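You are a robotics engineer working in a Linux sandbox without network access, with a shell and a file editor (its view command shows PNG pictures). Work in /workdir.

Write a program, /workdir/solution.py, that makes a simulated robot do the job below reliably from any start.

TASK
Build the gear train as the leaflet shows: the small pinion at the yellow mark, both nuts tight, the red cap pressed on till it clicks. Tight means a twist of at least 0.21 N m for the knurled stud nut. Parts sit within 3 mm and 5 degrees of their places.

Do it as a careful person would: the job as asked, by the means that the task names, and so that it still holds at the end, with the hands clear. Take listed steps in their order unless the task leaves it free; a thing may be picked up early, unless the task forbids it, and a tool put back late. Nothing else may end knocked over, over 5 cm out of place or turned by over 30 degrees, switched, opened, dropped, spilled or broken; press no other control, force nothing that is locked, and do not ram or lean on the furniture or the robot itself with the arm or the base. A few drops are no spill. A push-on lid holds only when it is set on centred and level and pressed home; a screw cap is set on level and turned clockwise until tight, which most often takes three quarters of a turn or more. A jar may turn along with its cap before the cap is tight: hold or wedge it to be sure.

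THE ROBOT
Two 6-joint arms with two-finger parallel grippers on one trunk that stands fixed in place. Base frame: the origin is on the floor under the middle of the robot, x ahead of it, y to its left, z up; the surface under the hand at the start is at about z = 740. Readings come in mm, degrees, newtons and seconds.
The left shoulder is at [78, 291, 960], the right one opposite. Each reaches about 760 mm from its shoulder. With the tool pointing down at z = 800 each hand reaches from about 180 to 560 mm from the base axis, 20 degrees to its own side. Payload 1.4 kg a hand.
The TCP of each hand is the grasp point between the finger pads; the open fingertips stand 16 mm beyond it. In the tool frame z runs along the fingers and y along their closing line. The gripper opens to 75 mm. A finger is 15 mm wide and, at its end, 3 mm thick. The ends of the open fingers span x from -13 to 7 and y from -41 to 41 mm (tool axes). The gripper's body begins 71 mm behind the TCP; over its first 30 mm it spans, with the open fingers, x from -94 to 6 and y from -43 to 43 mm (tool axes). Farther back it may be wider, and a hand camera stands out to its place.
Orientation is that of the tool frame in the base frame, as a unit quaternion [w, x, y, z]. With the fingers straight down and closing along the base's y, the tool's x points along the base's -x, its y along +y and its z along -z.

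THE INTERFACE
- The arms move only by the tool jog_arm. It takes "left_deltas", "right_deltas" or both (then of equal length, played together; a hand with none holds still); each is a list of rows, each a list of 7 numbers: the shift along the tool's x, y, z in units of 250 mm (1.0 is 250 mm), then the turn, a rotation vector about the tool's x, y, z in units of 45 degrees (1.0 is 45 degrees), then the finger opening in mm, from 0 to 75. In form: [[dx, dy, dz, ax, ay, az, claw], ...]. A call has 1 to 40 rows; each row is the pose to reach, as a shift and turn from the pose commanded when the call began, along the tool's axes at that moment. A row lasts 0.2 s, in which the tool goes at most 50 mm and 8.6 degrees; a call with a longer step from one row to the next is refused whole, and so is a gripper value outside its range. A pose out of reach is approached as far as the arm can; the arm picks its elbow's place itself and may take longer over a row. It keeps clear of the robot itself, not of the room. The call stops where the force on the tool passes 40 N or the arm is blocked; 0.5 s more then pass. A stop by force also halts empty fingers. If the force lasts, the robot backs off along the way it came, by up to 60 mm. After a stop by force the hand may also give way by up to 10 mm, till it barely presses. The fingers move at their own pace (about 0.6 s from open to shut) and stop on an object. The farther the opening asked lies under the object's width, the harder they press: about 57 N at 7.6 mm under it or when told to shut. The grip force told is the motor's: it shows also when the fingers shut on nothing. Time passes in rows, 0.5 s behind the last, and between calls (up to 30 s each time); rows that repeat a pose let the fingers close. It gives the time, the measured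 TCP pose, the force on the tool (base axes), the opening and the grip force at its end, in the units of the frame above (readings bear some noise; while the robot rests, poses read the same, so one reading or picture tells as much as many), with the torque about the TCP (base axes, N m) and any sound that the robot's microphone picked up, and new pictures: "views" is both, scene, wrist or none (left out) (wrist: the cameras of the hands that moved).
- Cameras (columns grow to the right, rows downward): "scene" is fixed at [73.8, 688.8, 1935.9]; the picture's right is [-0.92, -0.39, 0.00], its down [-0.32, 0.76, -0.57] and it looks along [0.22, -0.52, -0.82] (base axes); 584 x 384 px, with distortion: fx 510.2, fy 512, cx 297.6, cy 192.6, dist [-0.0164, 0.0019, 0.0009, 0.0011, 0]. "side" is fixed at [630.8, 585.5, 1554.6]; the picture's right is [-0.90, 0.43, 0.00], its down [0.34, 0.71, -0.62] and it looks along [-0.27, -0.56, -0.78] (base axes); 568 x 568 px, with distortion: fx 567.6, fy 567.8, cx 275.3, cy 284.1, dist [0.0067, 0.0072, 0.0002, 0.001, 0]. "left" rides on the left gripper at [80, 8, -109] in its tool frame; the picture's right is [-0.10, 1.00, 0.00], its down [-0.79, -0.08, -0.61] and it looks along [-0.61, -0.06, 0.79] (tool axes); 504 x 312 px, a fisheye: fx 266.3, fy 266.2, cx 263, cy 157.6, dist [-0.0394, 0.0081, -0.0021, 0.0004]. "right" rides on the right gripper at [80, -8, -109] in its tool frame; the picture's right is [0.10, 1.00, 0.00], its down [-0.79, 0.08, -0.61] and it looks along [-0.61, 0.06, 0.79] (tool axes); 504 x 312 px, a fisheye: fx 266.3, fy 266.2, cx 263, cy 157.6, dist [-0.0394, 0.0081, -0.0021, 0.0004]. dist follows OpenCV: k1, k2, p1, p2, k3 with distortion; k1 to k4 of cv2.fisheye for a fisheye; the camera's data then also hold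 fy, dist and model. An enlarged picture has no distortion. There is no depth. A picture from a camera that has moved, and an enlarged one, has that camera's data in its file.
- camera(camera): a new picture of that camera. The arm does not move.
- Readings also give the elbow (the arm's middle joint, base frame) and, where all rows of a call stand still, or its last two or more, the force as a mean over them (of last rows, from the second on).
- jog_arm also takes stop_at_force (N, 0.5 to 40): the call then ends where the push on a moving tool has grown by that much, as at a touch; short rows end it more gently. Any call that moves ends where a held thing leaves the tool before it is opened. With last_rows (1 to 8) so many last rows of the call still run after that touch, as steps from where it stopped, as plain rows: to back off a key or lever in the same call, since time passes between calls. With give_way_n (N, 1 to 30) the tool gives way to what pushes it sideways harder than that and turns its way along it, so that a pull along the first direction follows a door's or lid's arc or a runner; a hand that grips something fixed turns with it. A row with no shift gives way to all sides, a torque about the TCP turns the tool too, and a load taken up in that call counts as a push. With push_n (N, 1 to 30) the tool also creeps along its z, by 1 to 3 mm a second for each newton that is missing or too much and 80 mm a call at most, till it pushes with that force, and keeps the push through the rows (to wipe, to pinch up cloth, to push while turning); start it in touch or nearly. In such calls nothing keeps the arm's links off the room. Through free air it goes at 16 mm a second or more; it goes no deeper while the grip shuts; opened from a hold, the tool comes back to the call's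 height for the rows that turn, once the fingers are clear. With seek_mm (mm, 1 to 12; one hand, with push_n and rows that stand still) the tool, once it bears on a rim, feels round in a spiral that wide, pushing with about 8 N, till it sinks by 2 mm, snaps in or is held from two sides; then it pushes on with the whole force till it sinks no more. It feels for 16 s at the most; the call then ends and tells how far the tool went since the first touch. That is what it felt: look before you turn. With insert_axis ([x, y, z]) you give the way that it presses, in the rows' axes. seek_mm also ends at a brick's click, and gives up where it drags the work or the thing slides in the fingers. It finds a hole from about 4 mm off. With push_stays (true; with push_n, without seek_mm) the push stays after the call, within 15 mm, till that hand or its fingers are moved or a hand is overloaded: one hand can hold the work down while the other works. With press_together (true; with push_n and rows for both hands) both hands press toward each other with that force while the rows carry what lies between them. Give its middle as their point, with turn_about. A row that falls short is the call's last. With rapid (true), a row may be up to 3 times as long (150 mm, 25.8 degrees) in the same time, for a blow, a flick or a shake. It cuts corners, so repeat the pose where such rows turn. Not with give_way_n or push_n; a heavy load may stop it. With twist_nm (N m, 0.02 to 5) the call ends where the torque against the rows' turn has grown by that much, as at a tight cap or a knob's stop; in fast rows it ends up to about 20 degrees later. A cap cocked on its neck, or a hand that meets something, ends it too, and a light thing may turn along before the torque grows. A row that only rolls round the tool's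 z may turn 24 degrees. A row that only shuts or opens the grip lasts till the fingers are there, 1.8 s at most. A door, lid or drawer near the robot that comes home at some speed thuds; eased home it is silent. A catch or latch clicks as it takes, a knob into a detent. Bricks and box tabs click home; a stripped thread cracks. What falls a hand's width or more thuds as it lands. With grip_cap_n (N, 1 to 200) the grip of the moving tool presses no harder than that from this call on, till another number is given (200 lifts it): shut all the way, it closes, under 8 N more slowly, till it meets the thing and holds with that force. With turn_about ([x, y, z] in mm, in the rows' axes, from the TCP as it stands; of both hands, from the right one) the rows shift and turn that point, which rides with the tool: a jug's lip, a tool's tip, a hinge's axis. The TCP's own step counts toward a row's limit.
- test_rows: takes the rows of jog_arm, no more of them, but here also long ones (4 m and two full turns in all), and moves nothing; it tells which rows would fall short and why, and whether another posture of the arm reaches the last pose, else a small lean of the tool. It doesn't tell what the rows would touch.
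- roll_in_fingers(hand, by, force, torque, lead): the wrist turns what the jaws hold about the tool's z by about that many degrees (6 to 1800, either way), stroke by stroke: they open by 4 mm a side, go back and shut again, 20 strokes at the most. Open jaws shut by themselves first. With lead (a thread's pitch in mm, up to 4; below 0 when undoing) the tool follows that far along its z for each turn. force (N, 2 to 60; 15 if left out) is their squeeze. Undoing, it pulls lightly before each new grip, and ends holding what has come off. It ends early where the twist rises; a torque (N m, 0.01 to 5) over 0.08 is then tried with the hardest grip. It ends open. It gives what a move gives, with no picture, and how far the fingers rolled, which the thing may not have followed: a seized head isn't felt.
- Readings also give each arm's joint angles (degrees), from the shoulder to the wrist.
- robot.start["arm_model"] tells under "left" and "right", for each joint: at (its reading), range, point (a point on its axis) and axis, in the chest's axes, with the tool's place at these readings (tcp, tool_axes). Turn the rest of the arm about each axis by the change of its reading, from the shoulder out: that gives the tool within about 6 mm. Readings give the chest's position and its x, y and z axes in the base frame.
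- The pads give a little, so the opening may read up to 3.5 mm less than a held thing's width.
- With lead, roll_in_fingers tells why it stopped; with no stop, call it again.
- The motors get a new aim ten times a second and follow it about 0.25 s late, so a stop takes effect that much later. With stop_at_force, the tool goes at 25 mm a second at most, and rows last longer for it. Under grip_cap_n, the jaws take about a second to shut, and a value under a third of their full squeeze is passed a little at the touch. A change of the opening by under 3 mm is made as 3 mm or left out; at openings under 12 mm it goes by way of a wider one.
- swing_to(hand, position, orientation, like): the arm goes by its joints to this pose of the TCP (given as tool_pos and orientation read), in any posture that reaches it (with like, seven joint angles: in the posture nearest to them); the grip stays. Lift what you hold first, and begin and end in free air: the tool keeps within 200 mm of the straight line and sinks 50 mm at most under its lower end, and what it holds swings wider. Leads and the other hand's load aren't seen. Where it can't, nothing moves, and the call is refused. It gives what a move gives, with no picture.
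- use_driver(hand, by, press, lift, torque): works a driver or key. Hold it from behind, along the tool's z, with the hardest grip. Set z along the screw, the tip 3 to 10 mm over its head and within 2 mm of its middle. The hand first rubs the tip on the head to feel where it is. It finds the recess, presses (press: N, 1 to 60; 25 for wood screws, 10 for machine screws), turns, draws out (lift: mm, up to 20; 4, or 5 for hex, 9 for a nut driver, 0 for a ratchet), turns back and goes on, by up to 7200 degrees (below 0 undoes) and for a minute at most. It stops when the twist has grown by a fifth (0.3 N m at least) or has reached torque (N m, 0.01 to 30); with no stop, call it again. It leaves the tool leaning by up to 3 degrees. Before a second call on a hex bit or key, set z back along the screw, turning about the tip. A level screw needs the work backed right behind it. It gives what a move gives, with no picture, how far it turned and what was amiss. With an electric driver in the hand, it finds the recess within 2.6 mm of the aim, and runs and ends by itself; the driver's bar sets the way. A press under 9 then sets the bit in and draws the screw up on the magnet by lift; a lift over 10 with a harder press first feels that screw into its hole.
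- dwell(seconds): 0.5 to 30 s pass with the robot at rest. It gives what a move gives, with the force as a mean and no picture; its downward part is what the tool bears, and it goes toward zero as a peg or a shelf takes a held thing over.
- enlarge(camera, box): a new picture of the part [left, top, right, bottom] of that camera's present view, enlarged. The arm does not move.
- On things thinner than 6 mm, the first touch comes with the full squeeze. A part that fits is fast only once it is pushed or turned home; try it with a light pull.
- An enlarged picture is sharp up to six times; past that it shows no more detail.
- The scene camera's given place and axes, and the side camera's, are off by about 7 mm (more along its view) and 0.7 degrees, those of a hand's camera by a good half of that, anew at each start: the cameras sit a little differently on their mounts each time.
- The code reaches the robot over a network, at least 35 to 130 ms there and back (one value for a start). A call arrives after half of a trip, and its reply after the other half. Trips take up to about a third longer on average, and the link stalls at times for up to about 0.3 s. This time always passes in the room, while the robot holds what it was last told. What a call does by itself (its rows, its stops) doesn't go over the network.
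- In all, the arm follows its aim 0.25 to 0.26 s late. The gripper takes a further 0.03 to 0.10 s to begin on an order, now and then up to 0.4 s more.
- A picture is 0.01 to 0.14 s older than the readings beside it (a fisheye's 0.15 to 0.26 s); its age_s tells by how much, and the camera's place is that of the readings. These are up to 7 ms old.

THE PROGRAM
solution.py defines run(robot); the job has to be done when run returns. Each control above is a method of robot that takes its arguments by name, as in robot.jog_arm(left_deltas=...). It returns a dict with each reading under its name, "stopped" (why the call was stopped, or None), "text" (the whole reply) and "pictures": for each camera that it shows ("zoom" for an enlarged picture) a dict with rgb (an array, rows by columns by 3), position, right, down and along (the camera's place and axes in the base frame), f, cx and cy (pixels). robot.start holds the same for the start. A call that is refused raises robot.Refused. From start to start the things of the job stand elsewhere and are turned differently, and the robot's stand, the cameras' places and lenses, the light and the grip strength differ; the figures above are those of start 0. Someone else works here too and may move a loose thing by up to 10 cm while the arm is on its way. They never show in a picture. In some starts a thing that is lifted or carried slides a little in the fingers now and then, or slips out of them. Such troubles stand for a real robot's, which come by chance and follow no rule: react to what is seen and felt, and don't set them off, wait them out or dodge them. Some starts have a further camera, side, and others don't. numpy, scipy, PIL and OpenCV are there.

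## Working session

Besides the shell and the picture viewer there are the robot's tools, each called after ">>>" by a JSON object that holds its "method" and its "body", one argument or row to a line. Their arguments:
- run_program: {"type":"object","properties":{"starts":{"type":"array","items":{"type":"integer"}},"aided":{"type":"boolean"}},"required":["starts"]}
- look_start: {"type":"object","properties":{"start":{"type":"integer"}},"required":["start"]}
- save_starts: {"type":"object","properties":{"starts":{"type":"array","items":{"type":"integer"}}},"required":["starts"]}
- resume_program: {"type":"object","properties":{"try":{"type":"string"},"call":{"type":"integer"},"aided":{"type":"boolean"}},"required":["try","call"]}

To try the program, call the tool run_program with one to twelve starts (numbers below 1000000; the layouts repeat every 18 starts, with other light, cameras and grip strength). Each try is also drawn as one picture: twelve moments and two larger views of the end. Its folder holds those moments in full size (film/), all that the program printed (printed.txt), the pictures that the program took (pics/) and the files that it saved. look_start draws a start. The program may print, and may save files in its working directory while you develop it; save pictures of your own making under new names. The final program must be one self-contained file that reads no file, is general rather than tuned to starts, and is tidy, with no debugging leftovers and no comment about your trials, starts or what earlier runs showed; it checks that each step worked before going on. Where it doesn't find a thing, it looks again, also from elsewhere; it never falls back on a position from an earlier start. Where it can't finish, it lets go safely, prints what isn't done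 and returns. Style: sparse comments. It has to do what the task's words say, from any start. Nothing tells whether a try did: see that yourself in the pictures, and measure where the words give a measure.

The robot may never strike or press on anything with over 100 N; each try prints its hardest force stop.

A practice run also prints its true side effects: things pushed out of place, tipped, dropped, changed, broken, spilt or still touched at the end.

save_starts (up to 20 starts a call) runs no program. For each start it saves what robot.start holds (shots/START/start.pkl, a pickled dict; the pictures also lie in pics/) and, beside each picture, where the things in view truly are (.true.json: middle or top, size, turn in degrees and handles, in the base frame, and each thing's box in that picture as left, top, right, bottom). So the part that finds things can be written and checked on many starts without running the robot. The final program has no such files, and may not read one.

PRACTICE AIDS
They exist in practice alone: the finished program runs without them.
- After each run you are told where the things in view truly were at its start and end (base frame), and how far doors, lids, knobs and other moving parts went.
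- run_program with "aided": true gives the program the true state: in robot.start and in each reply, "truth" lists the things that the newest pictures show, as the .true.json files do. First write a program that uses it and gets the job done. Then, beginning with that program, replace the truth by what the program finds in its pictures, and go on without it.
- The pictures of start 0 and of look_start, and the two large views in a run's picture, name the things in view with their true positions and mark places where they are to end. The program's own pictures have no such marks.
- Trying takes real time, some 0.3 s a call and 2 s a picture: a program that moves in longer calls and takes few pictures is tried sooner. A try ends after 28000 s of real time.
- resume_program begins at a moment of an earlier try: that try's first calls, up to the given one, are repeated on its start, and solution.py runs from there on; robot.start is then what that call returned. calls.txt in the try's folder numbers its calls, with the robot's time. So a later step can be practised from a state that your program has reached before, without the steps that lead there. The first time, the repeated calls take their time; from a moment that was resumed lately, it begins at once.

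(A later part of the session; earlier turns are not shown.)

```bash
cd /workdir; cat src/d_calib.py src/e_find.py src/g_plan.py
```

```text
# ---------------------------------------------------------------- calibration

def twist(T):
    return np.r_[turn_of(T), T[:3, 3]]


def gravity_load(q):
    """About how much the arm's weight loads each joint; 1 is stretched out level."""
    pitch = np.cumsum(q[1:4])
    hand = rot(1, pitch[2]) @ rot(0, q[4]) @ rot(2, q[5]) @ [0.06, 0, 0.6]
    wrist = hand[0] + 0.7 * np.sin(pitch[2])
    elbow = 0.4 * wrist + np.sin(pitch[1] - 0.24)
    return np.array([0, 0.5 * elbow + 0.9 * np.sin(pitch[0]), elbow, wrist, -hand[1], 0])


class Calibration:
    """Where one hand truly is, given its readings.

    Unknowns, all found from pictures of the plate: joint offsets, joint sag, the mount's tilt and height, and a
    small twist at the tool.
    """
    mean = np.r_[np.zeros(6), 0, 0.3, 0, 1.0, 1.0, 0, 0, -0.4, 0, np.zeros(6)]
    spread = np.r_[0.6, 1.2, 1.2, 2, 1.5, 2.5, 0.01, 0.5, 0.5, 0.6, 0.7, 0.01, 0.3, 0.4, 1.5, [0.2] * 3, [0.7] * 3]
    slack = np.r_[np.array([0.2, 0.2, 0.3]) * DEG, 0.7, 0.8, 0.7]

    def __init__(self, side):
        self.side, self.x, self.sightings = side, self.mean.copy(), []

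    def terms(self, x):
        pivot = frame(shoulder(self.side))
        mount = pivot @ frame(UP * x[14], turn([x[12] * DEG, x[13] * DEG, 0])) @ inv(pivot)
        return x[:6] * DEG, x[6:12] * DEG, mount, frame(x[18:], turn(x[15:18] * DEG))

    def true_pose(self, q, terms=None):
        offset, sag, mount, tool = terms or self.terms(self.x)
        return mount @ forward(self.side, q + offset + sag * gravity_load(q)) @ tool

    def joints(self, T):
        offset, sag, mount, tool = self.terms(self.x)
        q = inverse(self.side, inv(mount) @ T @ inv(tool)) - offset
        return q - sag * gravity_load(q - sag * gravity_load(q))

    def add(self, q, plate_in_hand, information):
        covariance = np.linalg.inv(information + 1e-4 * np.eye(6)) + np.diag(self.slack ** 2)
        self.sightings.append((q, plate_in_hand, np.linalg.cholesky(np.linalg.inv(covariance)).T))

    def misfit(self, x, plate):
        terms = self.terms(x)
        r = [W @ twist(inv(self.true_pose(q, terms)) @ plate @ inv(seen)) for q, seen, W in self.sightings]
        return np.concatenate([v / (1 + v @ v / 12) ** 0.25 for v in r] + [(x - self.mean) / self.spread])


def calibrate(calibrations, plate):
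    """Adjusts the hands' calibrations and the plate's place together; gives the plate's pose."""
    def plate_at(y):
        return frame([y[0], y[1], Plate.level], rot(2, y[2] * DEG))

    y, n = np.r_[plate[:2, 3], heading(plate[:, 0]) / DEG], len(Calibration.mean)
    for _ in range(10):
        blocks, misfits = [], []
        for k, c in enumerate(calibrations):
            r = c.misfit(c.x, plate_at(y))
            J = np.zeros((len(r), 3 + n * len(calibrations)))
            for i, e in enumerate(np.eye(3 + n) * 1e-4):
                J[:, i if i < 3 else i + k * n] = (c.misfit(c.x + e[3:], plate_at(y + e[:3])) - r) / 1e-4
            blocks.append(J)
            misfits.append(r)
        J, r = np.vstack(blocks), np.concatenate(misfits)
        step = np.linalg.solve(J.T @ J + 1e-6 * np.eye(J.shape[1]), J.T @ r)
        y = y - step[:3]
        for k, c in enumerate(calibrations):
            c.x = c.x - step[3 + k * n:3 + (k + 1) * n]
        if norm(J @ step) < 0.3:
            break
    return plate_at(y)


# ---------------------------------------------------------------- finding parts

def round_spots(view, level=TABLE + 22, scale=1.4):
    """Pixels at which level circles of a bore's size show, best first."""
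    corners = view.on_level(np.array([[0, 0], [0, 1], [1, 0], [1, 1]]) * view.size, level)[:, :2]
    low, high = np.maximum(corners.min(0), [130, -600]), np.minimum(corners.max(0), [790, 600])
    if (high - low < 30).any():
        return []
    x, y = np.meshgrid(*(np.arange(a, b, 1 / scale) for a, b in zip(low, high)))
    pixels = view.project(np.dstack([x, y, x * 0 + level]))
    flat = np.log(view.sample(pixels, 0.5 * view.pixels_per_mm([*(low + high) / 2, level]) / scale))
    gx, gy = (cv2.Sobel(flat, cv2.CV_32F, 1 - k, k) / 8 for k in (0, 1))
    xx, xy, yy = (gx * gx).sum(2), (gx * gy).sum(2), (gy * gy).sum(2)
    damp = view.shows(pixels) / (xx + yy + 0.04 ** 2)
    a, b = ((xx - yy) * damp).astype(np.float32), (2 * xy * damp).astype(np.float32)
    u, v = np.meshgrid(*[np.arange(-16, 17) / scale] * 2)
    angle, score = 2 * np.arctan2(v, u), 0
    for radius in (5.6, 8.4):
        band = np.exp(-0.5 * ((np.hypot(u, v) - radius) / 0.7) ** 2)
        score = np.maximum(score, sum(cv2.filter2D(m, -1, band * f(angle) / band.sum()) for m, f in ((a, np.cos), (b, np.sin))))
    peaks = (score > 0.2) & (score >= cv2.dilate(score, np.ones((9, 9))))
    return pixels[peaks][np.argsort(-score[peaks])][:45]


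def turns(shape, yaw=0.0):
    return yaw + (np.arange(4) / 4 * shape.pitch if shape.pitch else np.zeros(1))


def tint(view, shape, T):
    """Brightness, redness and blueness of a part's top against what is around it, and the surround's own blueness."""
    a = np.linspace(0, 2 * np.pi, 24, endpoint=False)
    circle = np.c_[np.cos(a), np.sin(a), 0 * a]
    if isinstance(shape, Bar):
        top, around = circle * [44, 10, 0] + UP * 10, circle * [95, 45, 0]
    else:
        top = circle * (shape.outer[-1, 0] + shape.bore[-1, 0]) / 2 + UP * shape.height
        around = circle * (shape.radius + 22) + UP * shape.height / 2
    own, rest = (np.median(np.log(view.sample(view.project(apply(T, P))[None], 0.7)[0]) @ [[0, 1, 0], [1, -1, -1], [0, 0, 1]], 0)
                 for P in (top, around))
    return np.r_[own - rest, rest[2], rest[1]]


def parts_in(view, hiders, kinds):
    """Upright parts in a picture, as (score, kind, pose)."""
    spots, found = round_spots(view), []
    for kind in kinds:
        shape = SHAPES[kind]
        places = [view.on_level(s, TABLE + shape.height) - UP * shape.height for s in spots]
        for p in places:
            if kind == "tie bar":
                mates = [m for m in places if abs(norm(m - p) - 52) < 4]
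                poses = [frame(c, rot(2, heading(m - p) + a * DEG)) for m in mates for c in (p, m) for a in (-1.5, 0, 1.5)]
            else:
                poses = [frame(p, rot(2, a)) for a in turns(shape)]
            if poses:
                score, T, shift = sweep(view, shape, poses, 3, hiders)
                if score > 0.07:
                    found.append((score, kind, slide(view, T, shift, UP, UP * shape.height * 0.7)))
    return sorted(found, key=lambda f: -f[0])


def outline_mask(view, clouds, grow=0.0):
    """Marks the pixels within the outline of each cloud of points, grown by so many pixels."""
    mask = np.zeros(view.rgb.shape[:2], np.uint8)
    for P in clouds:
        if (apply(inv(view.camera), P)[:, 2] > 10).all():
            cv2.fillConvexPoly(mask, cv2.convexHull(view.project(P).astype(np.int32)), 1)
    return cv2.distanceTransform(1 - mask, cv2.DIST_L2, 3) <= grow


def odd_patches(view, size, plate, known):
    """Pixels at which the colour stands out from the table or the plate and no known thing is, clearest first."""
    scale = view.pixels_per_mm(view.on_level(view.size / 2, TABLE))
    colour = np.log(cv2.GaussianBlur(view.light, (0, 0), 1.5) - 12) @ np.float32([[1.3, 0, 0], [-1.3, -1, 0.22], [0, 1, 0]])
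    top, body = (apply(plate, list(product(*np.outer(np.subtract(Plate.half, 9 * k), [-1, 1]), (0, -22 * (1 - k))))) for k in (1, 0))
    pixels = np.dstack(np.indices(view.size[::-1])[::-1])
    past_robot = np.minimum(*(view.on_level(pixels, z)[..., 0] for z in (TABLE, PLATFORM[-1]))) > PLATFORM[3] + 5
    free, odd = ~outline_mask(view, known, 2.5 * scale) & past_robot, 0
    for region in (outline_mask(view, [top]), ~outline_mask(view, [body], 3 * scale)):
        weight = (region & free)[..., None] * np.float32([1, 1, 1])
        window = (int(6 * size * scale),) * 2
        usual = cv2.blur(colour * weight, window) / (cv2.blur(weight, window) + 1e-6)
        odd = odd + np.minimum(norm((colour - usual) * weight), 0.4)
    odd = cv2.GaussianBlur(odd, (0, 0), 0.4 * size * scale, borderType=cv2.BORDER_CONSTANT)
    peaks = (odd > 0.07) & (odd >= cv2.dilate(odd, np.ones((int(2 * size * scale),) * 2)))
    return np.argwhere(peaks)[np.argsort(-odd[peaks]), ::-1]


def stable_leans(name):
    """The leans at which a part rests on a flat top: upright, on its side, upside down."""
    if SHAPES[name].radius > 30:
        return np.zeros(1)
    return np.radians([0, 97 if name == "bush" else 90, 180][:2 if name in REVERSIBLE else 3])


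def attitudes(name):
    """The ways in which a part that was dropped may be turned."""
    if name == "tie bar":
        leans = [rot(1, pitch * DEG) @ rot(0, roll * DEG) for pitch in (0, -13, 13, -26, 26) for roll in (0, -22, 22)]
        return [rot(2, yaw * DEG) @ R for yaw in range(0, 180, 6) for R in leans]
    aslant = (14, 28, 42) if SHAPES[name].radius > 30 else (25, 55) if name in REVERSIBLE else (25, 55, 125, 155)
    steps = [(a, 12 if np.sin(a) > 0.5 else 360) for a in stable_leans(name)] + [(a * DEG, 30) for a in aslant]
    return [rot(2, yaw * DEG) @ rot(1, a) @ rot(2, spin)
            for a, step in steps for yaw in range(0, 360, step) for spin in turns(SHAPES[name])[::2]]


def middle_of(shape, T):
    return apply(T, UP * shape.height / 2)


def resting(shape, R, spot):
    """The pose in which a part, turned by R, has its middle over the spot and its lowest point on that level."""
    return frame(np.r_[spot[:2] - R[:2, 2] * shape.height / 2, spot[2] - (shape.skin @ R[2]).min()], R)


def resting_at(view, shape, R, pixel, level):
    """The pose in which a part, turned by R, rests on a level with its middle at a pixel."""
    height = middle_of(shape, resting(shape, R, UP * level))[2]
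    return resting(shape, R, np.r_[view.on_level(pixel, height)[:2], level])


def righted(name, R):
    """The nearest turn in which the part rests, and how far off that is."""
    if name in REVERSIBLE and R[2, 2] < -0.01:
        R = R @ rot(0, np.pi)
    off = min(stable_leans(name) - lean(R), key=abs)
    return turn(unit(np.cross(UP, R[:, 2])) * off) @ R, abs(off)


def foot_of(shape, T):
    return apply(T, shape.skin)[:, 2].min()


def borne_out(view, shape, T, hiders):
    """The share of a part's edges, by their length in the picture, that the picture shows."""
    E = seen_edges(view, shape, T, hiders)
    if len(E) < 40 or not view.shows(view.project(middle_of(shape, T))):
        return 0.0
    u, scale = in_picture(view, E, T)[0], view.pixels_per_mm(T[:3, 3])
    pixel, _, good = find_edges(view, E, T, 0.5)
    weight = 1 / (norm(u[:, None] - u) < 1.2 * scale).sum(1)
    return weight @ (good & (norm(pixel - u) < max(0.9, 0.25 * scale))) / (weight.sum() + 2)


def at_rest(view, name, T, hiders):
    """The pose, if there is one near T, in which the part lies flat on the table or the plate."""
    shape, (R, off) = SHAPES[name], righted(name, T[:3, :3])
    level = min((TABLE, Plate.level), key=lambda z: abs(z - foot_of(shape, T)))
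    if off > 30 * DEG or abs(foot_of(shape, T) - level) > 14:
        return []
    V = resting_at(view, shape, R, view.project(middle_of(shape, T)), level)
    return [Fit([view], shape, V, [0.3, 0.3, 6, 10, 10, 1], [2, 1.2, 0.8, 0.5, 0.5], hiders, frame(middle_of(shape, V))).pose]


def fit_tumbled(view, name, guess, hiders, reach):
    """Fits a part that lies anyhow near a guess; gives the merit of the fit and the pose."""
    shape, bar = SHAPES[name], name == "tie bar"
    middle, ray = UP * shape.height / 2, unit(guess[:3, 3] - view.camera[:3, 3])
    tips = product((-8, 0, 8), (-6, 0, 6), (-2, 0, 2)) if bar else product((-8, 0, 8), (-8, 0, 8), (0,))
    poses = [spun(guess @ frame(middle, turn(np.radians(tip))) @ frame(-middle), a) for tip in tips for a in turns(shape)]
    _, T, shift = sweep(view, shape, poses, reach, hiders)
    T = slide(view, T, shift, ray, middle)
    score, T, shift = sweep(view, shape, [moved(T, ray * d) for d in range(-12, 13, 3)], 2, hiders)
    T = slide(view, T, shift, ray, middle)
    spins = {"double gear": range(0, 90, 10), "tie bar": (0, 180)}.get(name, (0,))
    starts = [spun(T, a * DEG) @ frame([d, 0, 0]) for a in spins for d in (0, -52, 52)[:3 if bar else 1]]
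    sigma = [8, 8, 8 if shape.period else 0.01, 10, 10, 10]
    fits = (Fit([view], shape, V, sigma, [2, 1.2, 0.8, 0.5, 0.5], hiders, V @ frame(middle)) for V in starts)
    T = max(fits, key=lambda fit: fit.support * fit.count ** 0.5).pose
    options = [(T, -0.08)] + [(V, 0.0) for V in at_rest(view, name, T, hiders)]
    return max(((score + borne_out(view, shape, V, hiders) + doubt, V) for V, doubt in options), key=lambda f: f[0])


def fit_anyhow(view, name, pixel, levels, hiders):
    """Fits a part of which only is known that it shows near a pixel; gives the merit of the fit and the pose."""
    shape, found, tried, fits = SHAPES[name], [], [], []
    for R, level in product(attitudes(name), levels):
        score, T, shift = sweep(view, KNURLED if name == "nut" else shape, [resting_at(view, shape, R, pixel, level)],
                                max(shape.radius * 0.9, 19), (), 1.2 if name == "tie bar" else 0.6)
        found.append((score, slide(view, T, shift, UP, UP * shape.height / 2)))
    for _, T in sorted(found, key=lambda f: -f[0]):
        axis, middle = T[:3, 0 if name == "tie bar" else 2], middle_of(shape, T)
        if len(tried) < 8 and all(axis @ a < np.cos(20 * DEG) or norm(middle - m) > 15 for a, m in tried):
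            tried.append((axis, middle))
            fits.append(fit_tumbled(view, name, T, hiders, 4))
    return max(fits, key=lambda f: f[0])


def green_patch(view):
    """Middle, heading of the long side, and area of the largest green patch, taken to lie at the plate's height."""
    smooth = cv2.GaussianBlur(view.light, (0, 0), 1.5)
    redness = np.log(smooth[..., 0] / smooth[..., 1])
    green = (redness < min(np.percentile(redness, 70) - 0.24, 0.03)) & (smooth[..., 1] > 1.06 * smooth[..., 2])
    count, labels = cv2.connectedComponents(cv2.morphologyEx(green.astype(np.uint8), cv2.MORPH_OPEN, np.ones((5, 5))))
    best = None
    for k in range(1, count):
        points = view.on_level(np.argwhere(labels == k)[::5, ::-1], Plate.level)[:, :2].astype(np.float32)
        area = 5 * (view.pixels_per_mm(np.c_[points, np.full(len(points), Plate.level)]) ** -2).sum()
        if len(points) > 100 and (best is None or area > best[2]):
            middle, (w, h), angle = cv2.minAreaRect(points)
            best = np.array([*middle, Plate.level]), (angle + 90 * (h > w)) * DEG, area
    return best


def fit_plate(views, guess, fitted, hiders, tool, doubt):
    """The plate's pose in pictures from one spot; doubt is how far, in mm, the guess may be off."""
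    sigma = [2, 2, 2.5] + [max(doubt, 4)] * 3
    reaches = [r for r in (40, 28, 18, 12, 8, 5, 3) if r <= doubt]
    rough = Fit(views[:1], Plate(fitted, False), guess, sigma, reaches, hiders, tool)
    starts = [(rough.pose, []), (rough.pose, [5, 3.5]), (guess, [5, 3.5])]
    fits = [Fit(views, Plate(fitted), T, sigma, wide + [2, 1.2, 0.7], hiders, tool, guess) for T, wide in starts]
    return max(fits, key=lambda fit: fit.support)


def leaflet_in(views):
    """The middle of the white leaflet's lower edge, with x pointing into its stand, and how clearly it shows."""
    slope, across = unit(np.array([1.0, 0, 2])), np.array([0, 1.0, 0])
    rim = [(across * y, slope, [-1, 0, 0]) for y in np.linspace(-195, 195, 14)]
    rim += [(across * 210 * s + slope * d, -s * across, s * across) for s in (-1, 1) for d in np.linspace(25, 175, 6)]
    at, inward, outward = np.array(rim).transpose(1, 0, 2)
    best = (0.0, frame([600, 0, TABLE]))
    for step, count, gap in ((20, 13, 16), (5, 4, 6)):
        grid = np.arange(-count, count + 1) * step
        shifts = np.array([(x, y, 0) for x in grid for y in grid])[:, None]
        start, best = best[1], (-1.0, best[1])
        for T in (spun(start, a) for a in grid / 7 * DEG):
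            score = 0
            for view in views:
                pixels = [view.project(apply(T, at + gap * d) + shifts) for d in (inward, outward)]
                inner, outer = (np.log(view.sample(p, 1)) @ [-1, 0, 1.2] for p in pixels)
                score = score + (np.clip(inner - outer, -0.7, 0.7) * view.shows(pixels[0]) * view.shows(pixels[1])).mean(1)
            if score.max() / len(views) > best[0]:
                best = score.max() / len(views), moved(T, shifts[score.argmax(), 0])
    return best


def fit_fingers(picture, mount, opening):
    """The camera's true place in the tool frame, and how well the fingers' outline bore it out."""
    view, fingers = View(picture, mount), Fingers(opening)
    _, T, shift = sweep(view, fingers, [frame(mount[:3, 2] * d) for d in np.arange(-18, 19, 1.5)], 16, grain=0.6)
    fit = Fit([view], fingers, slide(view, T, shift, mount[:3, 2]), [0.4] * 3 + [5] * 3, [2, 1, 0.5, 0.3], (), mount, frame())
    return inv(fit.pose) @ mount, fit.support


# ---------------------------------------------------------------- planning

class Kind:
    """How a kind of part is held: its width there, how far above its foot the fingers end, and its weight."""

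    def __init__(self, name, width, clear, weight):
        self.name, self.shape, self.width, self.clear, self.weight = name, SHAPES[name], width, clear, weight

    def span(self, T):
        """How wide the part is between the fingers of a tool at the pose T in its frame."""
        if self.name == "tie bar":
            return self.width + 30 * abs(T[0, 1])
        return self.shape.height if abs(T[2, 1]) > 0.7 else self.width


KINDS = {k.name: k for k in (
    Kind("bush", 16, 20, 0.5), Kind("pinion", 35, 2.5, 0.5), Kind("short spacer", 25, 2.5, 0.3),
    Kind("long spacer", 25, 8, 0.5), Kind("double gear", 35, 16, 3.9), Kind("brass gear", 30, 14.5, 3.8),
    Kind("tie bar", 28, 3, 2.7), Kind("nut", 28, 6, 0.6), Kind("cap", 19, 4, 0.1))}
PAD_TIP = np.array([1.5, 0, 16])
Plan = namedtuple("Plan", "cost arm pick gap place", defaults=[np.inf, None, None, None, None])


def cheapest(plans):
    return min(plans, key=lambda plan: plan.cost, default=Plan())


def grasps(kind, X, tilt, askew):
    """Tool poses that take a part that stands at X, in groups of like ones, each with an extra cost."""
    def grasp(yaw, along):
        R = tool_axes(yaw * DEG, tilt)
        return X @ frame([along, 0, kind.clear + 5.6 * abs(np.sin(tilt))] - R @ PAD_TIP, R)

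    if kind.name == "tie bar":
        return [(abs(along) / 8, [grasp(yaw + a, along) for a in askew]) for yaw in (0, 180) for along in (0, -26, 26)]
    return [(0, [grasp(yaw, 0) for yaw in np.arange(11.25, 361, 22.5 if kind.shape.pitch else 11.25)])]


def fallen_grasps(kind, X, tilt):
    """Likewise for a part that is upside down or on its side; then it may also be taken by its ends."""
    def grasp(yaw, height):
        R = tool_axes(yaw, tilt)
        spot = apply(X, UP * height)
        return frame([*spot[:2], max(spot[2], foot_of(kind.shape, X) + 8.7)] - R @ (PAD_TIP - UP * 4), R)

    waist = (kind.clear + kind.shape.height) / 2
    if lean(X) > 165 * DEG:
        return [(0, [grasp(yaw, waist) for yaw in np.arange(0, 360, 15) * DEG])]
    across = [(0, [grasp(heading(X[:, 2]) + yaw, waist)]) for yaw in (0, np.pi)]
    by_ends = [(2, [grasp(heading(X[:, 2]) + yaw, kind.shape.height / 2) for yaw in (-np.pi / 2, np.pi / 2)])]
    return across + by_ends * int(abs(X[2, 2]) < 0.25 and 0 <= tilt < 35 * DEG)


def backed(T, distance):
    """T drawn back upward, within the plane of the finger pads."""
    return moved(T, unit(UP - T[2, 1] * T[:3, 1]) * distance)


def hand_points(side, opening):
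    """Points on the skin of fingers, gripper body and camera, in the tool frame."""
    points = []
    for z, x, thick in ((16, -5, 3), (4, -15, 5), (-11, -25, 8), (-25, -35, 13), (-45, -55, 22), (-62, -75, 26)):
        points += [(a, s * (opening / 2 + t), z) for a in np.linspace(7, x, 2 if z > 0 else 4) for t in (0, thick) for s in (-1, 1)]
    points += [(x, y, z) for x in np.linspace(-94, 8, 6) for y in np.linspace(-50, 50, 7) for z in (-71, -105)]
    points += [(80 + x, 8 * side + y, -109 + z) for x in (-16, 0, 18) for y in (-15, 0, 15) for z in (-18, 14)]
    points += [(x, y, -112) for x in (20, 35, 50) for y in (-12, 12)]
    return np.array(points, float)


def block(T, half, radius, top):
    """An obstacle standing on the table: a rounded rectangle up to the height top."""
    return [*T[:2, 3], heading(T[:, 0]), *half, radius, top]


def blocks_of(kind, T):
    shape, z = kind.shape, T[2, 3]
    top = apply(T, shape.skin)[:, 2].max()
    if isinstance(shape, Bar):
        return [block(T @ frame(UP * 5), (58, 4), 10, top)]
    if lean(T) > 10 * DEG:
        return [block(T @ frame(UP * shape.height / 2), (0, 0), np.hypot(shape.radius + 2, shape.height / 2), top)]
    margin = 4.8 if shape.pitch else 0.2
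    wide = shape.outer[shape.outer[:, 0] >= shape.radius - 0.1, 1].max()
    return [block(T, (0, 0), shape.radius + margin, z + wide), block(T, (0, 0), kind.width / 2, top)]


def stand_blocks(T, half_width):
    """The leaflet's slanting stand, as steps; T is the middle of its lower edge."""
    return [block(T @ frame([100 + d / 2, 0, 0]), (100 - d / 2, half_width), 8, TABLE + 2 * d + 25) for d in range(0, 135, 12)]


PLATFORM = block(frame(), (165, 480), 0, 865)


def gaps(P, blocks):
    """How far each point lies beside, and how far above, each block."""
    x, y, yaw, hx, hy, radius, top = np.array(blocks, float).T
    dx, dy, c, s = P[:, :1] - x, P[:, 1:2] - y, np.cos(yaw), np.sin(yaw)
    aside = np.hypot(np.maximum(np.abs(c * dx + s * dy) - hx, 0), np.maximum(np.abs(c * dy - s * dx) - hy, 0)) - radius
    return aside, P[:, 2:] - top


def clearance(P, blocks):
    return np.maximum(*gaps(P, blocks)).min()


def headroom(P, blocks, near):
    """How far the points are above the table and all blocks near them."""
    aside, above = gaps(P, blocks)
    return min(above[aside < near].min(initial=np.inf), P[:, 2].min() - TABLE)


def pose_cost(arm, T, skin, blocks, need=2.5, rise=55.0):
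    """How awkward it is to come straight down to T by rise; infinite where it can't be done."""
    q = arm.calibration.joints(T)
    if joint_margin(q) < 5 * DEG:
        return np.inf
    margin = min(joint_margin(q), joint_margin(arm.calibration.joints(backed(T, rise))) + 2 * DEG)
    P = apply(T, skin)
    room = min(clearance(P, blocks), P[skin[:, 2] < -20, 2].min() - TABLE - 5)
    if margin < 5 * DEG or room < need:
        return np.inf
    near_body = T[0, 3] < 300 and min(clearance(apply(backed(forward(arm.side, q), h), skin), [PLATFORM]) for h in (0, 40)) < 9
    return (q[0] ** 4 + (q[5] / 1.2) ** 2 + (q[4] / 0.6) ** 2 + max(0, 5.8 - q[2] / (10 * DEG)) ** 2 + 4 * near_body
            + 3 * max(0, 1 - margin / (14 * DEG)) ** 2 + 4 * max(0, 1 - room / 15) ** 2)


def out_of_sight(camera, p):
    """Whether the robot's platform hides the point."""
    return clearance(np.linspace(p, camera[:3, 3], 20), [PLATFORM]) < 5


def bearing(arm, p):
    return heading(p[:3] - shoulder(arm.side))
```

```bash
cd /workdir; cat src/h_bench.py src/i_planner.py
```

```text
# ---------------------------------------------------------------- what lies on the table

STEPS = [("bush", 1, 0), ("bush", 0, 0), ("bush", -1, 0), ("pinion", 1, 4), ("short spacer", -1, 4),
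         ("double gear", 0, 4), ("long spacer", 1, 16), ("brass gear", -1, 17), ("tie bar", 0, 42),
         ("nut", 1, 52), ("nut", -1, 52), ("cap", 0, 52)]
GREY, DARK = ((-0.7, 9), (-9, -0.03), (0.06, 9)), ((-9, -0.1), (-9, 0.01), (0.02, 9))
TINTS = {"bush": ((-9, 9), (0.0, 0.4), (-9, 0.1)), "pinion": GREY, "double gear": GREY, "nut": GREY,
         "short spacer": DARK, "long spacer": DARK, "brass gear": ((-0.5, 9), (-0.15, 0.07), (-9, 0.04)),
         "tie bar": ((-0.5, 9), (0.06, 0.6), (-9, 0.04)), "cap": ((-9, 9), (0.35, 9), (-9, 9))}


def looks_like(view, name, T):
    colour = tint(view, SHAPES[name], T)
    return all(low < c < high for c, (low, high) in zip(colour, TINTS[name]))


def reddish(view, shape, T):
    """Whether what lies within a part's outline is clearly redder than the rest of the picture."""
    redness = np.log(view.light[..., 0] / view.light[..., 1])
    within = outline_mask(view, [apply(T, shape.skin)])
    return within.any() and np.median(redness[within]) > np.median(redness) + 0.35


def refine(view, name, T, sigma, hiders, prior):
    shape = SHAPES[name]
    sigma = [*sigma[:2], 10 if shape.period else 0.01, *sigma[2:]]
    fit = Fit([view], shape, T, sigma, [2, 1.2, 0.8, 0.5][name != "tie bar":], hiders, prior=prior)
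    if name != "double gear":
        return fit
    # Its two wheels repeat together only every 90 degrees.
    return max((Fit([view], shape, spun(fit.pose, a * DEG), sigma, [0.8, 0.5], hiders) for a in range(0, 90, 10)),
               key=lambda f: f.support)


def fit_standing(view, name, guess, hiders, reach):
    """Fits an upright part near a guess; gives the sweep's score and the fit."""
    shape = SHAPES[name]
    spins = [a * DEG + f for a in range(-6, 7, 2) for f in (0, np.pi)] if name == "tie bar" else turns(shape)
    score, T, shift = sweep(view, shape, [spun(raised(guess, dz), a) for a in spins for dz in (-3, 0, 3)], reach, hiders)
    T = slide(view, T, shift, UP, UP * shape.height * 0.7)
    return score, refine(view, name, T, [0.7, 0.7, 20, 20, 2.5], hiders, frame([*T[:2, 3], guess[2, 3]], T[:3, :3]))


def fit_on_stud(view, name, seat, hiders, highest):
    """Fits a part that is somewhere on its stud; gives the sweep's score and the fit."""
    poses = [spun(raised(seat, h), a) for h in np.arange(0, highest, 2.0) for a in turns(SHAPES[name])]
    score, T, shift = sweep(view, SHAPES[name], poses, 2, hiders)
    return score, refine(view, name, slide(view, T, shift, UP, UP * SHAPES[name].height * 0.7), [1.5, 1.5, 0.7, 0.7, 6], hiders, T)


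class Part:
    """rise is how far above its seat the part is, if it is on its stud."""
    rise, fastened = None, False

    def __init__(self, name, pose, score=0.0, lost=False):
        self.name, self.kind, self.shape = name, KINDS[name], SHAPES[name]
        self.pose, self.score, self.lost = pose, score, lost

    @property
    def place(self):
        return self.pose[:3, 3]

    @property
    def middle(self):
        return middle_of(self.shape, self.pose)

    @property
    def fallen(self):
        return lean(self.pose) > 45 * DEG

    @property
    def seated(self):
        return self.rise is not None and self.rise <= (3.0 if self.name == "cap" else 1.8)

    def covers(self, other):
        x, y, _ = apply(inv(self.pose), other.place)
        if isinstance(self.shape, Bar):
            return np.hypot(max(abs(x) - 54, 0), y) < 22
        return np.hypot(x, y) < self.shape.radius + 10


class Bench:
    """The two arms and all that they have seen. Fitted parts have their poses in the plate's frame."""

    def __init__(self, robot):
        self.leaflet, self.stand = frame([900, 0, TABLE]), stand_blocks(frame([470, 0, TABLE]), 400)
        self.arms = [Arm(robot, "left", self.stand), Arm(robot, "right", self.stand)]
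        self.plate, self.plate_lost = None, False
        self.loose, self.fitted, self.glimpses, self.attempts = [], [], [], []

    def blocks(self, without=None):
        return [PLATFORM] + self.stand + self.work_blocks(without)

    def work_blocks(self, without=None):
        blocks = [b for p in self.loose if p is not without for b in blocks_of(p.kind, p.pose)]
        if self.plate is not None:
            blocks.append(block(self.plate, Plate.half, 0, Plate.level))
            blocks += [block(self.plate @ frame([0, 52 * k, 0]), (0, 0), 5, Plate.level + top) for k, top in Plate.studs.items()]
            blocks += [b for p in self.fitted if p is not without for b in blocks_of(p.kind, self.plate @ p.pose)]
        return blocks

    def around(self, part, spot):
        """The things that may hide some of a loose part at a spot."""
        near = [(p.shape, p.pose) for p in self.loose if p is not part and not p.lost and norm(p.place - spot) < 100]
        return near + [(Plate(self.fitted), self.plate)] * int(self.over_plate(spot, 40))

    def over_plate(self, p, margin):
        return (np.abs(apply(inv(self.plate), p)[:2]) < np.add(Plate.half, margin)).all()

    def park(self, arm):
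        rest = frame([300, 400 * arm.side, 950], tool_axes(0, 10 * DEG))
        if norm(arm.pose[:3, 3] - rest[:3, 3]) > 30:
            arm.go(*arm.way_to(rest), rest)

    def use(self, arm):
        self.park(self.arms[arm is self.arms[0]])
        arm.resync()

    def viewpoint(self, arm, spot, distance, yaw, least_slant):
        """A tool pose from which the camera sees the spot clear of the fingers."""
        skin, blocks = hand_points(arm.side, 75), self.blocks()
        for swing, far, slant in product((0, 30, -30, 60, -60), (1.0, 1.15, 1.3, 1.5), range(least_slant, 50, 5)):
            R = tool_axes(bearing(arm, spot) + (yaw + swing) * DEG, (slant - 7) * DEG)
            T = frame(spot - R @ (arm.mount[:3, 3] + far * distance * unit(arm.mount[:3, :3] @ [0, -0.58, 1])), R)
            if (T[2, 3] > CRUISE - 10 and not out_of_sight(T @ arm.mount, spot)
                    and np.isfinite(pose_cost(arm, T, skin, blocks, 15, 20))):
                return T
        return None

    def face(self, arm, spot, distance, yaw=0.0, slant=10):
        T = self.viewpoint(arm, spot, distance, yaw, slant)
        if T is not None:
            self.use(arm)
            arm.settle(T)
        return T is not None

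    def look(self, arm, spot, distance, radius, yaw=0.0, slant=10):
        return arm.view(spot, radius) if self.face(arm, spot, distance, yaw, slant) else None

    def arms_for(self, spot):
        return sorted(self.arms, key=lambda arm: -arm.side * spot[1])

    def find_cameras(self):
        for arm in self.arms:
            for k in range(4):
                mount, support = fit_fingers(arm.picture(0, -0.1, 0.4), arm.mount, arm.opening)
                say("fingers", arm.name, support, mount[:3, 3] - arm.mount[:3, 3])  # DEV
                if support > 0.8:
                    arm.mount = mount
                    break
                self.face(arm, np.array([300 + 50 * k, 300 * arm.side, TABLE]), 260)
        return True

    def sight_plate(self, arm, view):
        """Fits the plate, wherever it lies in the picture, and adds that to the arm's calibration."""
        patch = green_patch(view)
        if patch is None or patch[2] < 9000:
            return False
        guesses = [frame(patch[0], rot(2, patch[1] + a * DEG)) for a in (-90, 90)]
        fit = max((fit_plate([view], T, self.fitted, [arm.fingers], arm.pose, 18) for T in guesses), key=lambda f: f.support)
        log_fit("plate", fit.pose, support=fit.support)  # DEV
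        say("plate", arm.name, fit.support, fit.count, fit.pose[:3, 3], turn_of(fit.pose) / DEG)  # DEV
        if fit.support < 0.55 or fit.count < 120:
            return False
        if self.plate_lost:
            self.plate = upright(raised(fit.pose, Plate.level - fit.pose[2, 3]))
        else:
            arm.calibration.add(arm.q, inv(arm.pose) @ fit.pose, fit.information)
            self.plate = calibrate([a.calibration for a in self.arms], fit.pose)
            self.stand[:] = stand_blocks(frame([self.plate[0, 3] + 140, 0, TABLE]), 400)
            self.glimpses.append((arm, arm.q, view))
        return True

    def find_plate(self):
        for x, y, side in ((400, 0, 0), (400, 0, 1), (330, 150, 0), (330, -150, 1), (520, 100, 0), (520, -100, 1)):
            arm = self.arms[side]
            view = self.look(arm, np.array([x, y, Plate.level]), 380, 300)
            patch = view and green_patch(view)
            if patch and patch[2] > 5000:
                view = self.look(arm, patch[0], 320, 170)
                if view and self.sight_plate(arm, view):
                    return True
        return False

    def find_plate_again(self):
        self.plate_lost = not self.find_plate()
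        if self.plate_lost:
            raise Setback("the green plate was not found")

    def calibrate_arms(self):
        for arm in self.arms:
            for yaw, slant, distance in ((-40, 15, 290), (40, 15, 290), (0, 40, 260), (0, 10, 260),
                                         (-20, 30, 320), (20, 30, 320), (0, 25, 360), (60, 25, 300), (-60, 25, 300)):
                if len(arm.calibration.sightings) < 4 + (arm is self.arms[0]):
                    view = self.look(arm, self.plate[:3, 3], distance, 160, yaw, slant)
                    view and self.sight_plate(arm, view)
            say("calibrated", arm.name, len(arm.calibration.sightings), arm.calibration.x[:6], self.plate[:2, 3], heading(self.plate[:, 0]) / DEG)  # DEV
        return all(len(arm.calibration.sightings) >= 3 for arm in self.arms)

    def find_leaflet(self):
        for arm, q, view in self.glimpses:
            view.camera = arm.calibration.true_pose(q) @ arm.mount
        score, T = leaflet_in([view for _, _, view in self.glimpses])
        say("leaflet", score, apply(T, [96, 0, 0]), heading(T[:, 0]) / DEG)  # DEV
        if score > 0.05:
            self.leaflet, self.stand[:] = T, stand_blocks(T, 215)

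    def wanted(self):
        names = [name for name, _, _ in STEPS[len(self.fitted):]]
        return {name: names.count(name) for name in names}

    def spot_parts(self, arm, view, names):
        found = []
        for score, name, T in parts_in(view, [arm.fingers], names):
            part = Part(name, T, score)
            known = any(f.name == name and f.covers(part) for f in found)
            if not known and not self.over_plate(part.place, 5) and looks_like(view, name, T):
                found.append(part)
        return found

    def survey(self, shift=0.0):
        """Looks over the table and keeps the best sighting at each place, large parts first; tells if all are there."""
        found, kept, wanted = [], [], self.wanted()
        rows = np.linspace(260, self.plate[0, 3] + 170, 3)
        for arm in self.arms[::-1]:
            for x, y in [(x, 120) for x in rows] + [(x, 370) for x in rows[::-1]]:
                view = self.look(arm, np.array([x + shift, (y + shift) * arm.side, TABLE]), 290, 190)
                if view:
                    found += self.spot_parts(arm, view, wanted)
        for part in sorted(found, key=lambda p: -p.score - 0.1 * (p.shape.radius > 30 and p.score > 0.135)):
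            if part.score > 0.11 and wanted[part.name] and not any(p.covers(part) or part.covers(p) for p in kept):
                kept.append(part)
                wanted[part.name] -= 1
        self.loose = kept + [Part(name, self.plate, lost=True) for name, count in wanted.items() for _ in range(count)]
        log_survey(self, found)  # DEV
        return not any(wanted.values())

    def known_shapes(self, arm):
        """Clouds of points whose outlines cover all that is known to be in a picture."""
        parts = [apply(p.pose, p.shape.skin) for p in self.loose if not p.lost]
        on_plate = [apply(p.pose, p.shape.skin) for p in self.fitted]
        on_plate += [np.vstack([ring(5, z, (0, 52 * k))[:, :3] for z in (0, top)]) for k, top in Plate.studs.items()]
        on_plate.append(list(product((-Plate.mark[0], Plate.mark[0]), Plate.mark[1:3], (0,))))
        hand = hand_points(arm.side, arm.opening)
        fingers = [apply(arm.pose, hand[(hand[:, 1] * s > 0) & (hand[:, 2] > -50)]) for s in (-1, 1)]
        leaflet = apply(self.leaflet, [(x, y, z) for x, z in ((-10, 0), (100, 0), (100, 200)) for y in (-225, 225)])
        return parts + [apply(self.plate, P) for P in on_plate] + fingers + [leaflet]

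    def examine(self, arm, part, spot):
        """Zooms in on a spot and fits the lost part there; gives the merit of the fit and the pose."""
        shape = part.shape
        view = arm.view(spot, max(shape.radius, shape.height / 2) + 20)
        pixel = view.project(spot)
        levels = [z for z in Plate.level + np.arange(0, 65, 16) if self.over_plate(view.on_level(pixel, z + 10), 12)]
        levels += [TABLE] * int(not levels or not self.over_plate(view.on_level(pixel, TABLE + 10), -10))
        merit, T = fit_anyhow(view, part.name, pixel, levels, [arm.fingers] + self.around(part, spot))
        core = apply(T, 0.6 * shape.skin + UP * 0.2 * shape.height)
        rivals = [(p.shape, p.pose) for p in self.loose if not p.lost] + [(p.shape, self.plate @ p.pose) for p in self.fitted]
        taken = any(norm(middle_of(s, V) - middle_of(shape, T)) < 9 or s.inside(apply(inv(V), core)).mean() > 0.25 for s, V in rivals)
        log_fit(part.name, T, merit=merit, what="lost")  # DEV
        say("  examine", part.name, merit, "taken" * taken, middle_of(shape, T), lean(T) / DEG)  # DEV
        return merit * (not taken and (part.name != "cap" or reddish(view, shape, T))), T

    def search(self, arm, view, part):
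        """Examines whatever in the picture may be the lost part, the likeliest from close by; tells if it is there."""
        standing = [f for f in self.spot_parts(arm, view, [part.name]) if not any(p.covers(f) for p in self.loose if not p.lost)]
        spots, leads = [f.middle for f in standing if f.score > 0.14], []
        for pixel in odd_patches(view, min(part.shape.radius, 40), self.plate, self.known_shapes(arm))[:7]:
            high = view.on_level(pixel, Plate.level + 15)
            spots.append(high if self.over_plate(high, 5) else view.on_level(pixel, TABLE + 10))
        for spot in spots:
            if all(merit < 1 for merit, _ in leads):
                leads.append(self.examine(arm, part, spot))
        for merit, T in sorted(leads, key=lambda lead: -lead[0])[:2]:
            if merit > 0.58 and self.face(arm, middle_of(part.shape, T), 170, 30, 0):
                merit, T = self.examine(arm, part, middle_of(part.shape, T))
                if merit > (0.72 if part.name == "nut" else 0.85):
                    part.pose, part.lost = T, False
                    return True
        return False

    def find_again(self, part, yaw):
        """Looks for a part that is no longer where it was, first round that place and then everywhere."""
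        last = np.r_[part.place[:2], TABLE]
        grid = [np.array([x, y, TABLE]) for x in np.linspace(260, self.plate[0, 3] + 190, 3) for y in range(-500, 501, 200)]
        spots = [(last, yaw), (last, yaw + 40)] + [(p, yaw) for p in sorted(grid, key=lambda p: norm(p - last))]
        for spot, turned in spots:
            for arm in self.arms_for(spot):
                view = self.look(arm, spot, 260, 170, turned, 0)
                if view and self.search(arm, view, part):
                    return True
                if view:
                    break
        return False


# ---------------------------------------------------------------- choosing how to take and place parts

STROKE = 40 * DEG


class Planner(Bench):
    def failures(self, T):
        """How many grasps like this one have been tried already."""
        return sum(norm((T - V)[:3, 3]) < 25 and norm(turn_of(inv(T) @ V)) < 14 * DEG for V in self.attempts)

    def rise(self, part, T):
        """How far the hand has to rise from holding a part at the pose T till that is clear of the studs."""
        over_plate = self.over_plate(T[:3, 3], part.shape.radius)
        return max(Plate.level + 86 - T[2, 3], 30) if over_plate else 55

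    def holds(self, part, tilts, askew=(0,)):
        """For each arm, tilt and group of grasps, the easiest way to take the part; cheapest first."""
        X, kind, foot = part.pose, part.kind, foot_of(part.shape, part.pose)
        blocks = [[*b[:-1], b[-1] - 4 * (b[-1] < foot + 4)] for b in self.blocks(part)]
        rise, plans = self.rise(part, X), []

        def hold(arm, T, extra):
            for spare, cramped in ((22, 0), (14, 4), (9, 8)):
                gap = min(kind.span(inv(X) @ T) + spare, 75.0)
                cost = pose_cost(arm, T, hand_points(arm.side, gap), blocks, 2.5 if spare > 9 else 1, rise)
                if cost < np.inf:
                    blind = out_of_sight(backed(T, 40) @ arm.mount, part.place)
                    return Plan(cost + extra + cramped + 8 * blind + 3 * self.failures(T), arm, T, gap)
            return Plan()

        for arm, tilt in product(self.arms, tilts):
            for extra, poses in fallen_grasps(kind, X, tilt * DEG) if part.fallen else grasps(kind, X, tilt * DEG, askew):
                extra += 0 if part.fallen else min(abs(tilt - 15) / 6, 7)
                plans.append(cheapest(hold(arm, T, extra) for T in poses if arm.reaches(T, 5 * DEG)))
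        return sorted((p for p in plans if p.cost < np.inf), key=lambda p: p.cost)

    def placing(self, part, hold, goals, spins=(0,)):
        """The hold's plan, completed with the easiest of the goal poses."""
        blocks, held = self.blocks(part), inv(hold.pick) @ part.pose
        skin = hand_points(hold.arm.side, part.kind.span(inv(held)) + 12)

        def cost(goal):
            return np.mean([pose_cost(hold.arm, spun(goal, a) @ inv(held), skin, blocks, rise=self.rise(part, goal))
                            for a in spins])

        return cheapest(hold._replace(cost=hold.cost + 1.5 * cost(goal), place=goal @ inv(held)) for goal in goals)

    def plan(self, part, seat):
        """The easiest way to carry a part straight to its seat on the plate."""
        best, goal = Plan(), self.plate @ seat
        for hold in () if part.fallen else self.holds(part, range(-20 * (part.name == "tie bar"), 50, 5)):
            if hold.cost < best.cost:
                goals = [goal] if part.name == "tie bar" else [spun(goal, a) for a in np.arange(0, 360, 11.25) * DEG]
                goals = goals if part.rise is None else [raised(part.pose, -part.rise)]
                best = cheapest([best, self.placing(part, hold, goals, (-STROKE, STROKE) if part.name == "nut" else (0,))])
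        return best

    def free_spots(self, part):
        """Places on the bare table, those near the part and within easy reach first."""
        blocks, size = self.blocks(part), max(part.shape.radius, part.shape.height / 2)
        places = [np.array([x, y, TABLE]) for x in np.arange(240, min(self.plate[0, 3] + 130, 540) - size, 30)
                  for y in range(-450, 451, 30)]
        places = [p for p in places if clearance(p[None] - UP * 100, blocks) > size + 24]
        return sorted(places, key=lambda p: norm(p - part.place)
                      + 2 * abs(min(norm((p - shoulder(s))[:2]) for s in (-1, 1)) - 370))

    def setting_down(self, part, hold, spot):
        """Plans to set the part down at a spot in a way in which it comes to rest, each with the pose of that rest."""
        held = inv(hold.pick) @ part.pose
        level = np.arctan2(-held[0, 2], -held[2, 2])
        tilts = {np.clip(wrap(level + s * a), low * DEG, high * DEG) for a in stable_leans(part.name) for s in (-1, 1)
                 for low, high in ((-35, 50), (-27, 43))}
        options = []
        for tilt, yaw in product(sorted(tilts), np.arange(-90, 91, 15 if part.name == "tie bar" else 45) * DEG):
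            R = tool_axes(bearing(hold.arm, spot) + yaw, tilt) @ held[:3, :3]
            rest, off = righted(part.name, R)
            if off < (4 if part.shape.radius > 30 else 13 if lean(rest) > 45 * DEG else 26) * DEG:
                plan = self.placing(part, hold, [resting(part.shape, R, spot)])
                options.append((plan._replace(cost=plan.cost + (off / (9 * DEG)) ** 2), resting(part.shape, rest, spot)))
        return [option for option in options if option[0].cost < np.inf]

    def prospect(self, part, pose, seat):
        """How awkward the rest will be once the part lies at a pose."""
        then = Part(part.name, pose)
        self.loose[self.loose.index(part)] = then
        if not then.fallen:
            cost = 0 if seat is None else min(self.plan(then, seat).cost, 30)
        elif lean(pose) > 135 * DEG:
            cost = 70
        else:
            holds = self.holds(then, (-35, -27, 35, 43))
            cost = 35 + min([h.cost for h in holds if abs(h.pick[:3, 2] @ pose[:3, 2]) > 0.45 and
                             (part.name in REVERSIBLE or h.pick[:3, 2] @ pose[:3, 2] < 0)] + [25])
        self.loose[self.loose.index(then)] = part
        return cost

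    def staging(self, part, seat):
        """A plan to put a part down where it is nearer to being taken as its seat requires."""
        tilts = (-35, -27, -15, 0, 15, 27, 35, 43) if part.fallen else range(-20, 55, 5)
        holds = next(filter(None, (self.holds(part, tilts, {-a, a}) for a in (0, 25, 35, 45, 55))), [])
        holds = [h for arm in self.arms for h in [h for h in holds if h.arm is arm][:20 if part.fallen else 4]]
        plans = []
        for spot in self.free_spots(part)[:60:3] if holds else ():
            options = sorted((o for hold in holds for o in self.setting_down(part, hold, spot)),
                             key=lambda o: o[0].cost + lean(o[1]) / DEG)
            plans += [plan._replace(cost=plan.cost + 2 * self.prospect(part, rest, seat))
                      for plan, rest in options[:12 if part.name == "tie bar" or part.fallen else 1]]
            if sum(p.cost < 60 for p in plans) >= 5 or len(plans) > 60:
                break
        return cheapest(plans)

    def making_room(self, part):
        """A neighbour that may be in the way of taking the part, with a plan to put that aside."""
        near = [p for p in self.loose if p is not part and not p.lost and norm(p.middle - part.middle) < p.shape.radius + 70]
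        for other in sorted(near, key=lambda p: norm(p.middle - part.middle)):
            plan = self.staging(other, None)
            if plan.cost < np.inf:
                return other, plan
        return part, Plan()
```

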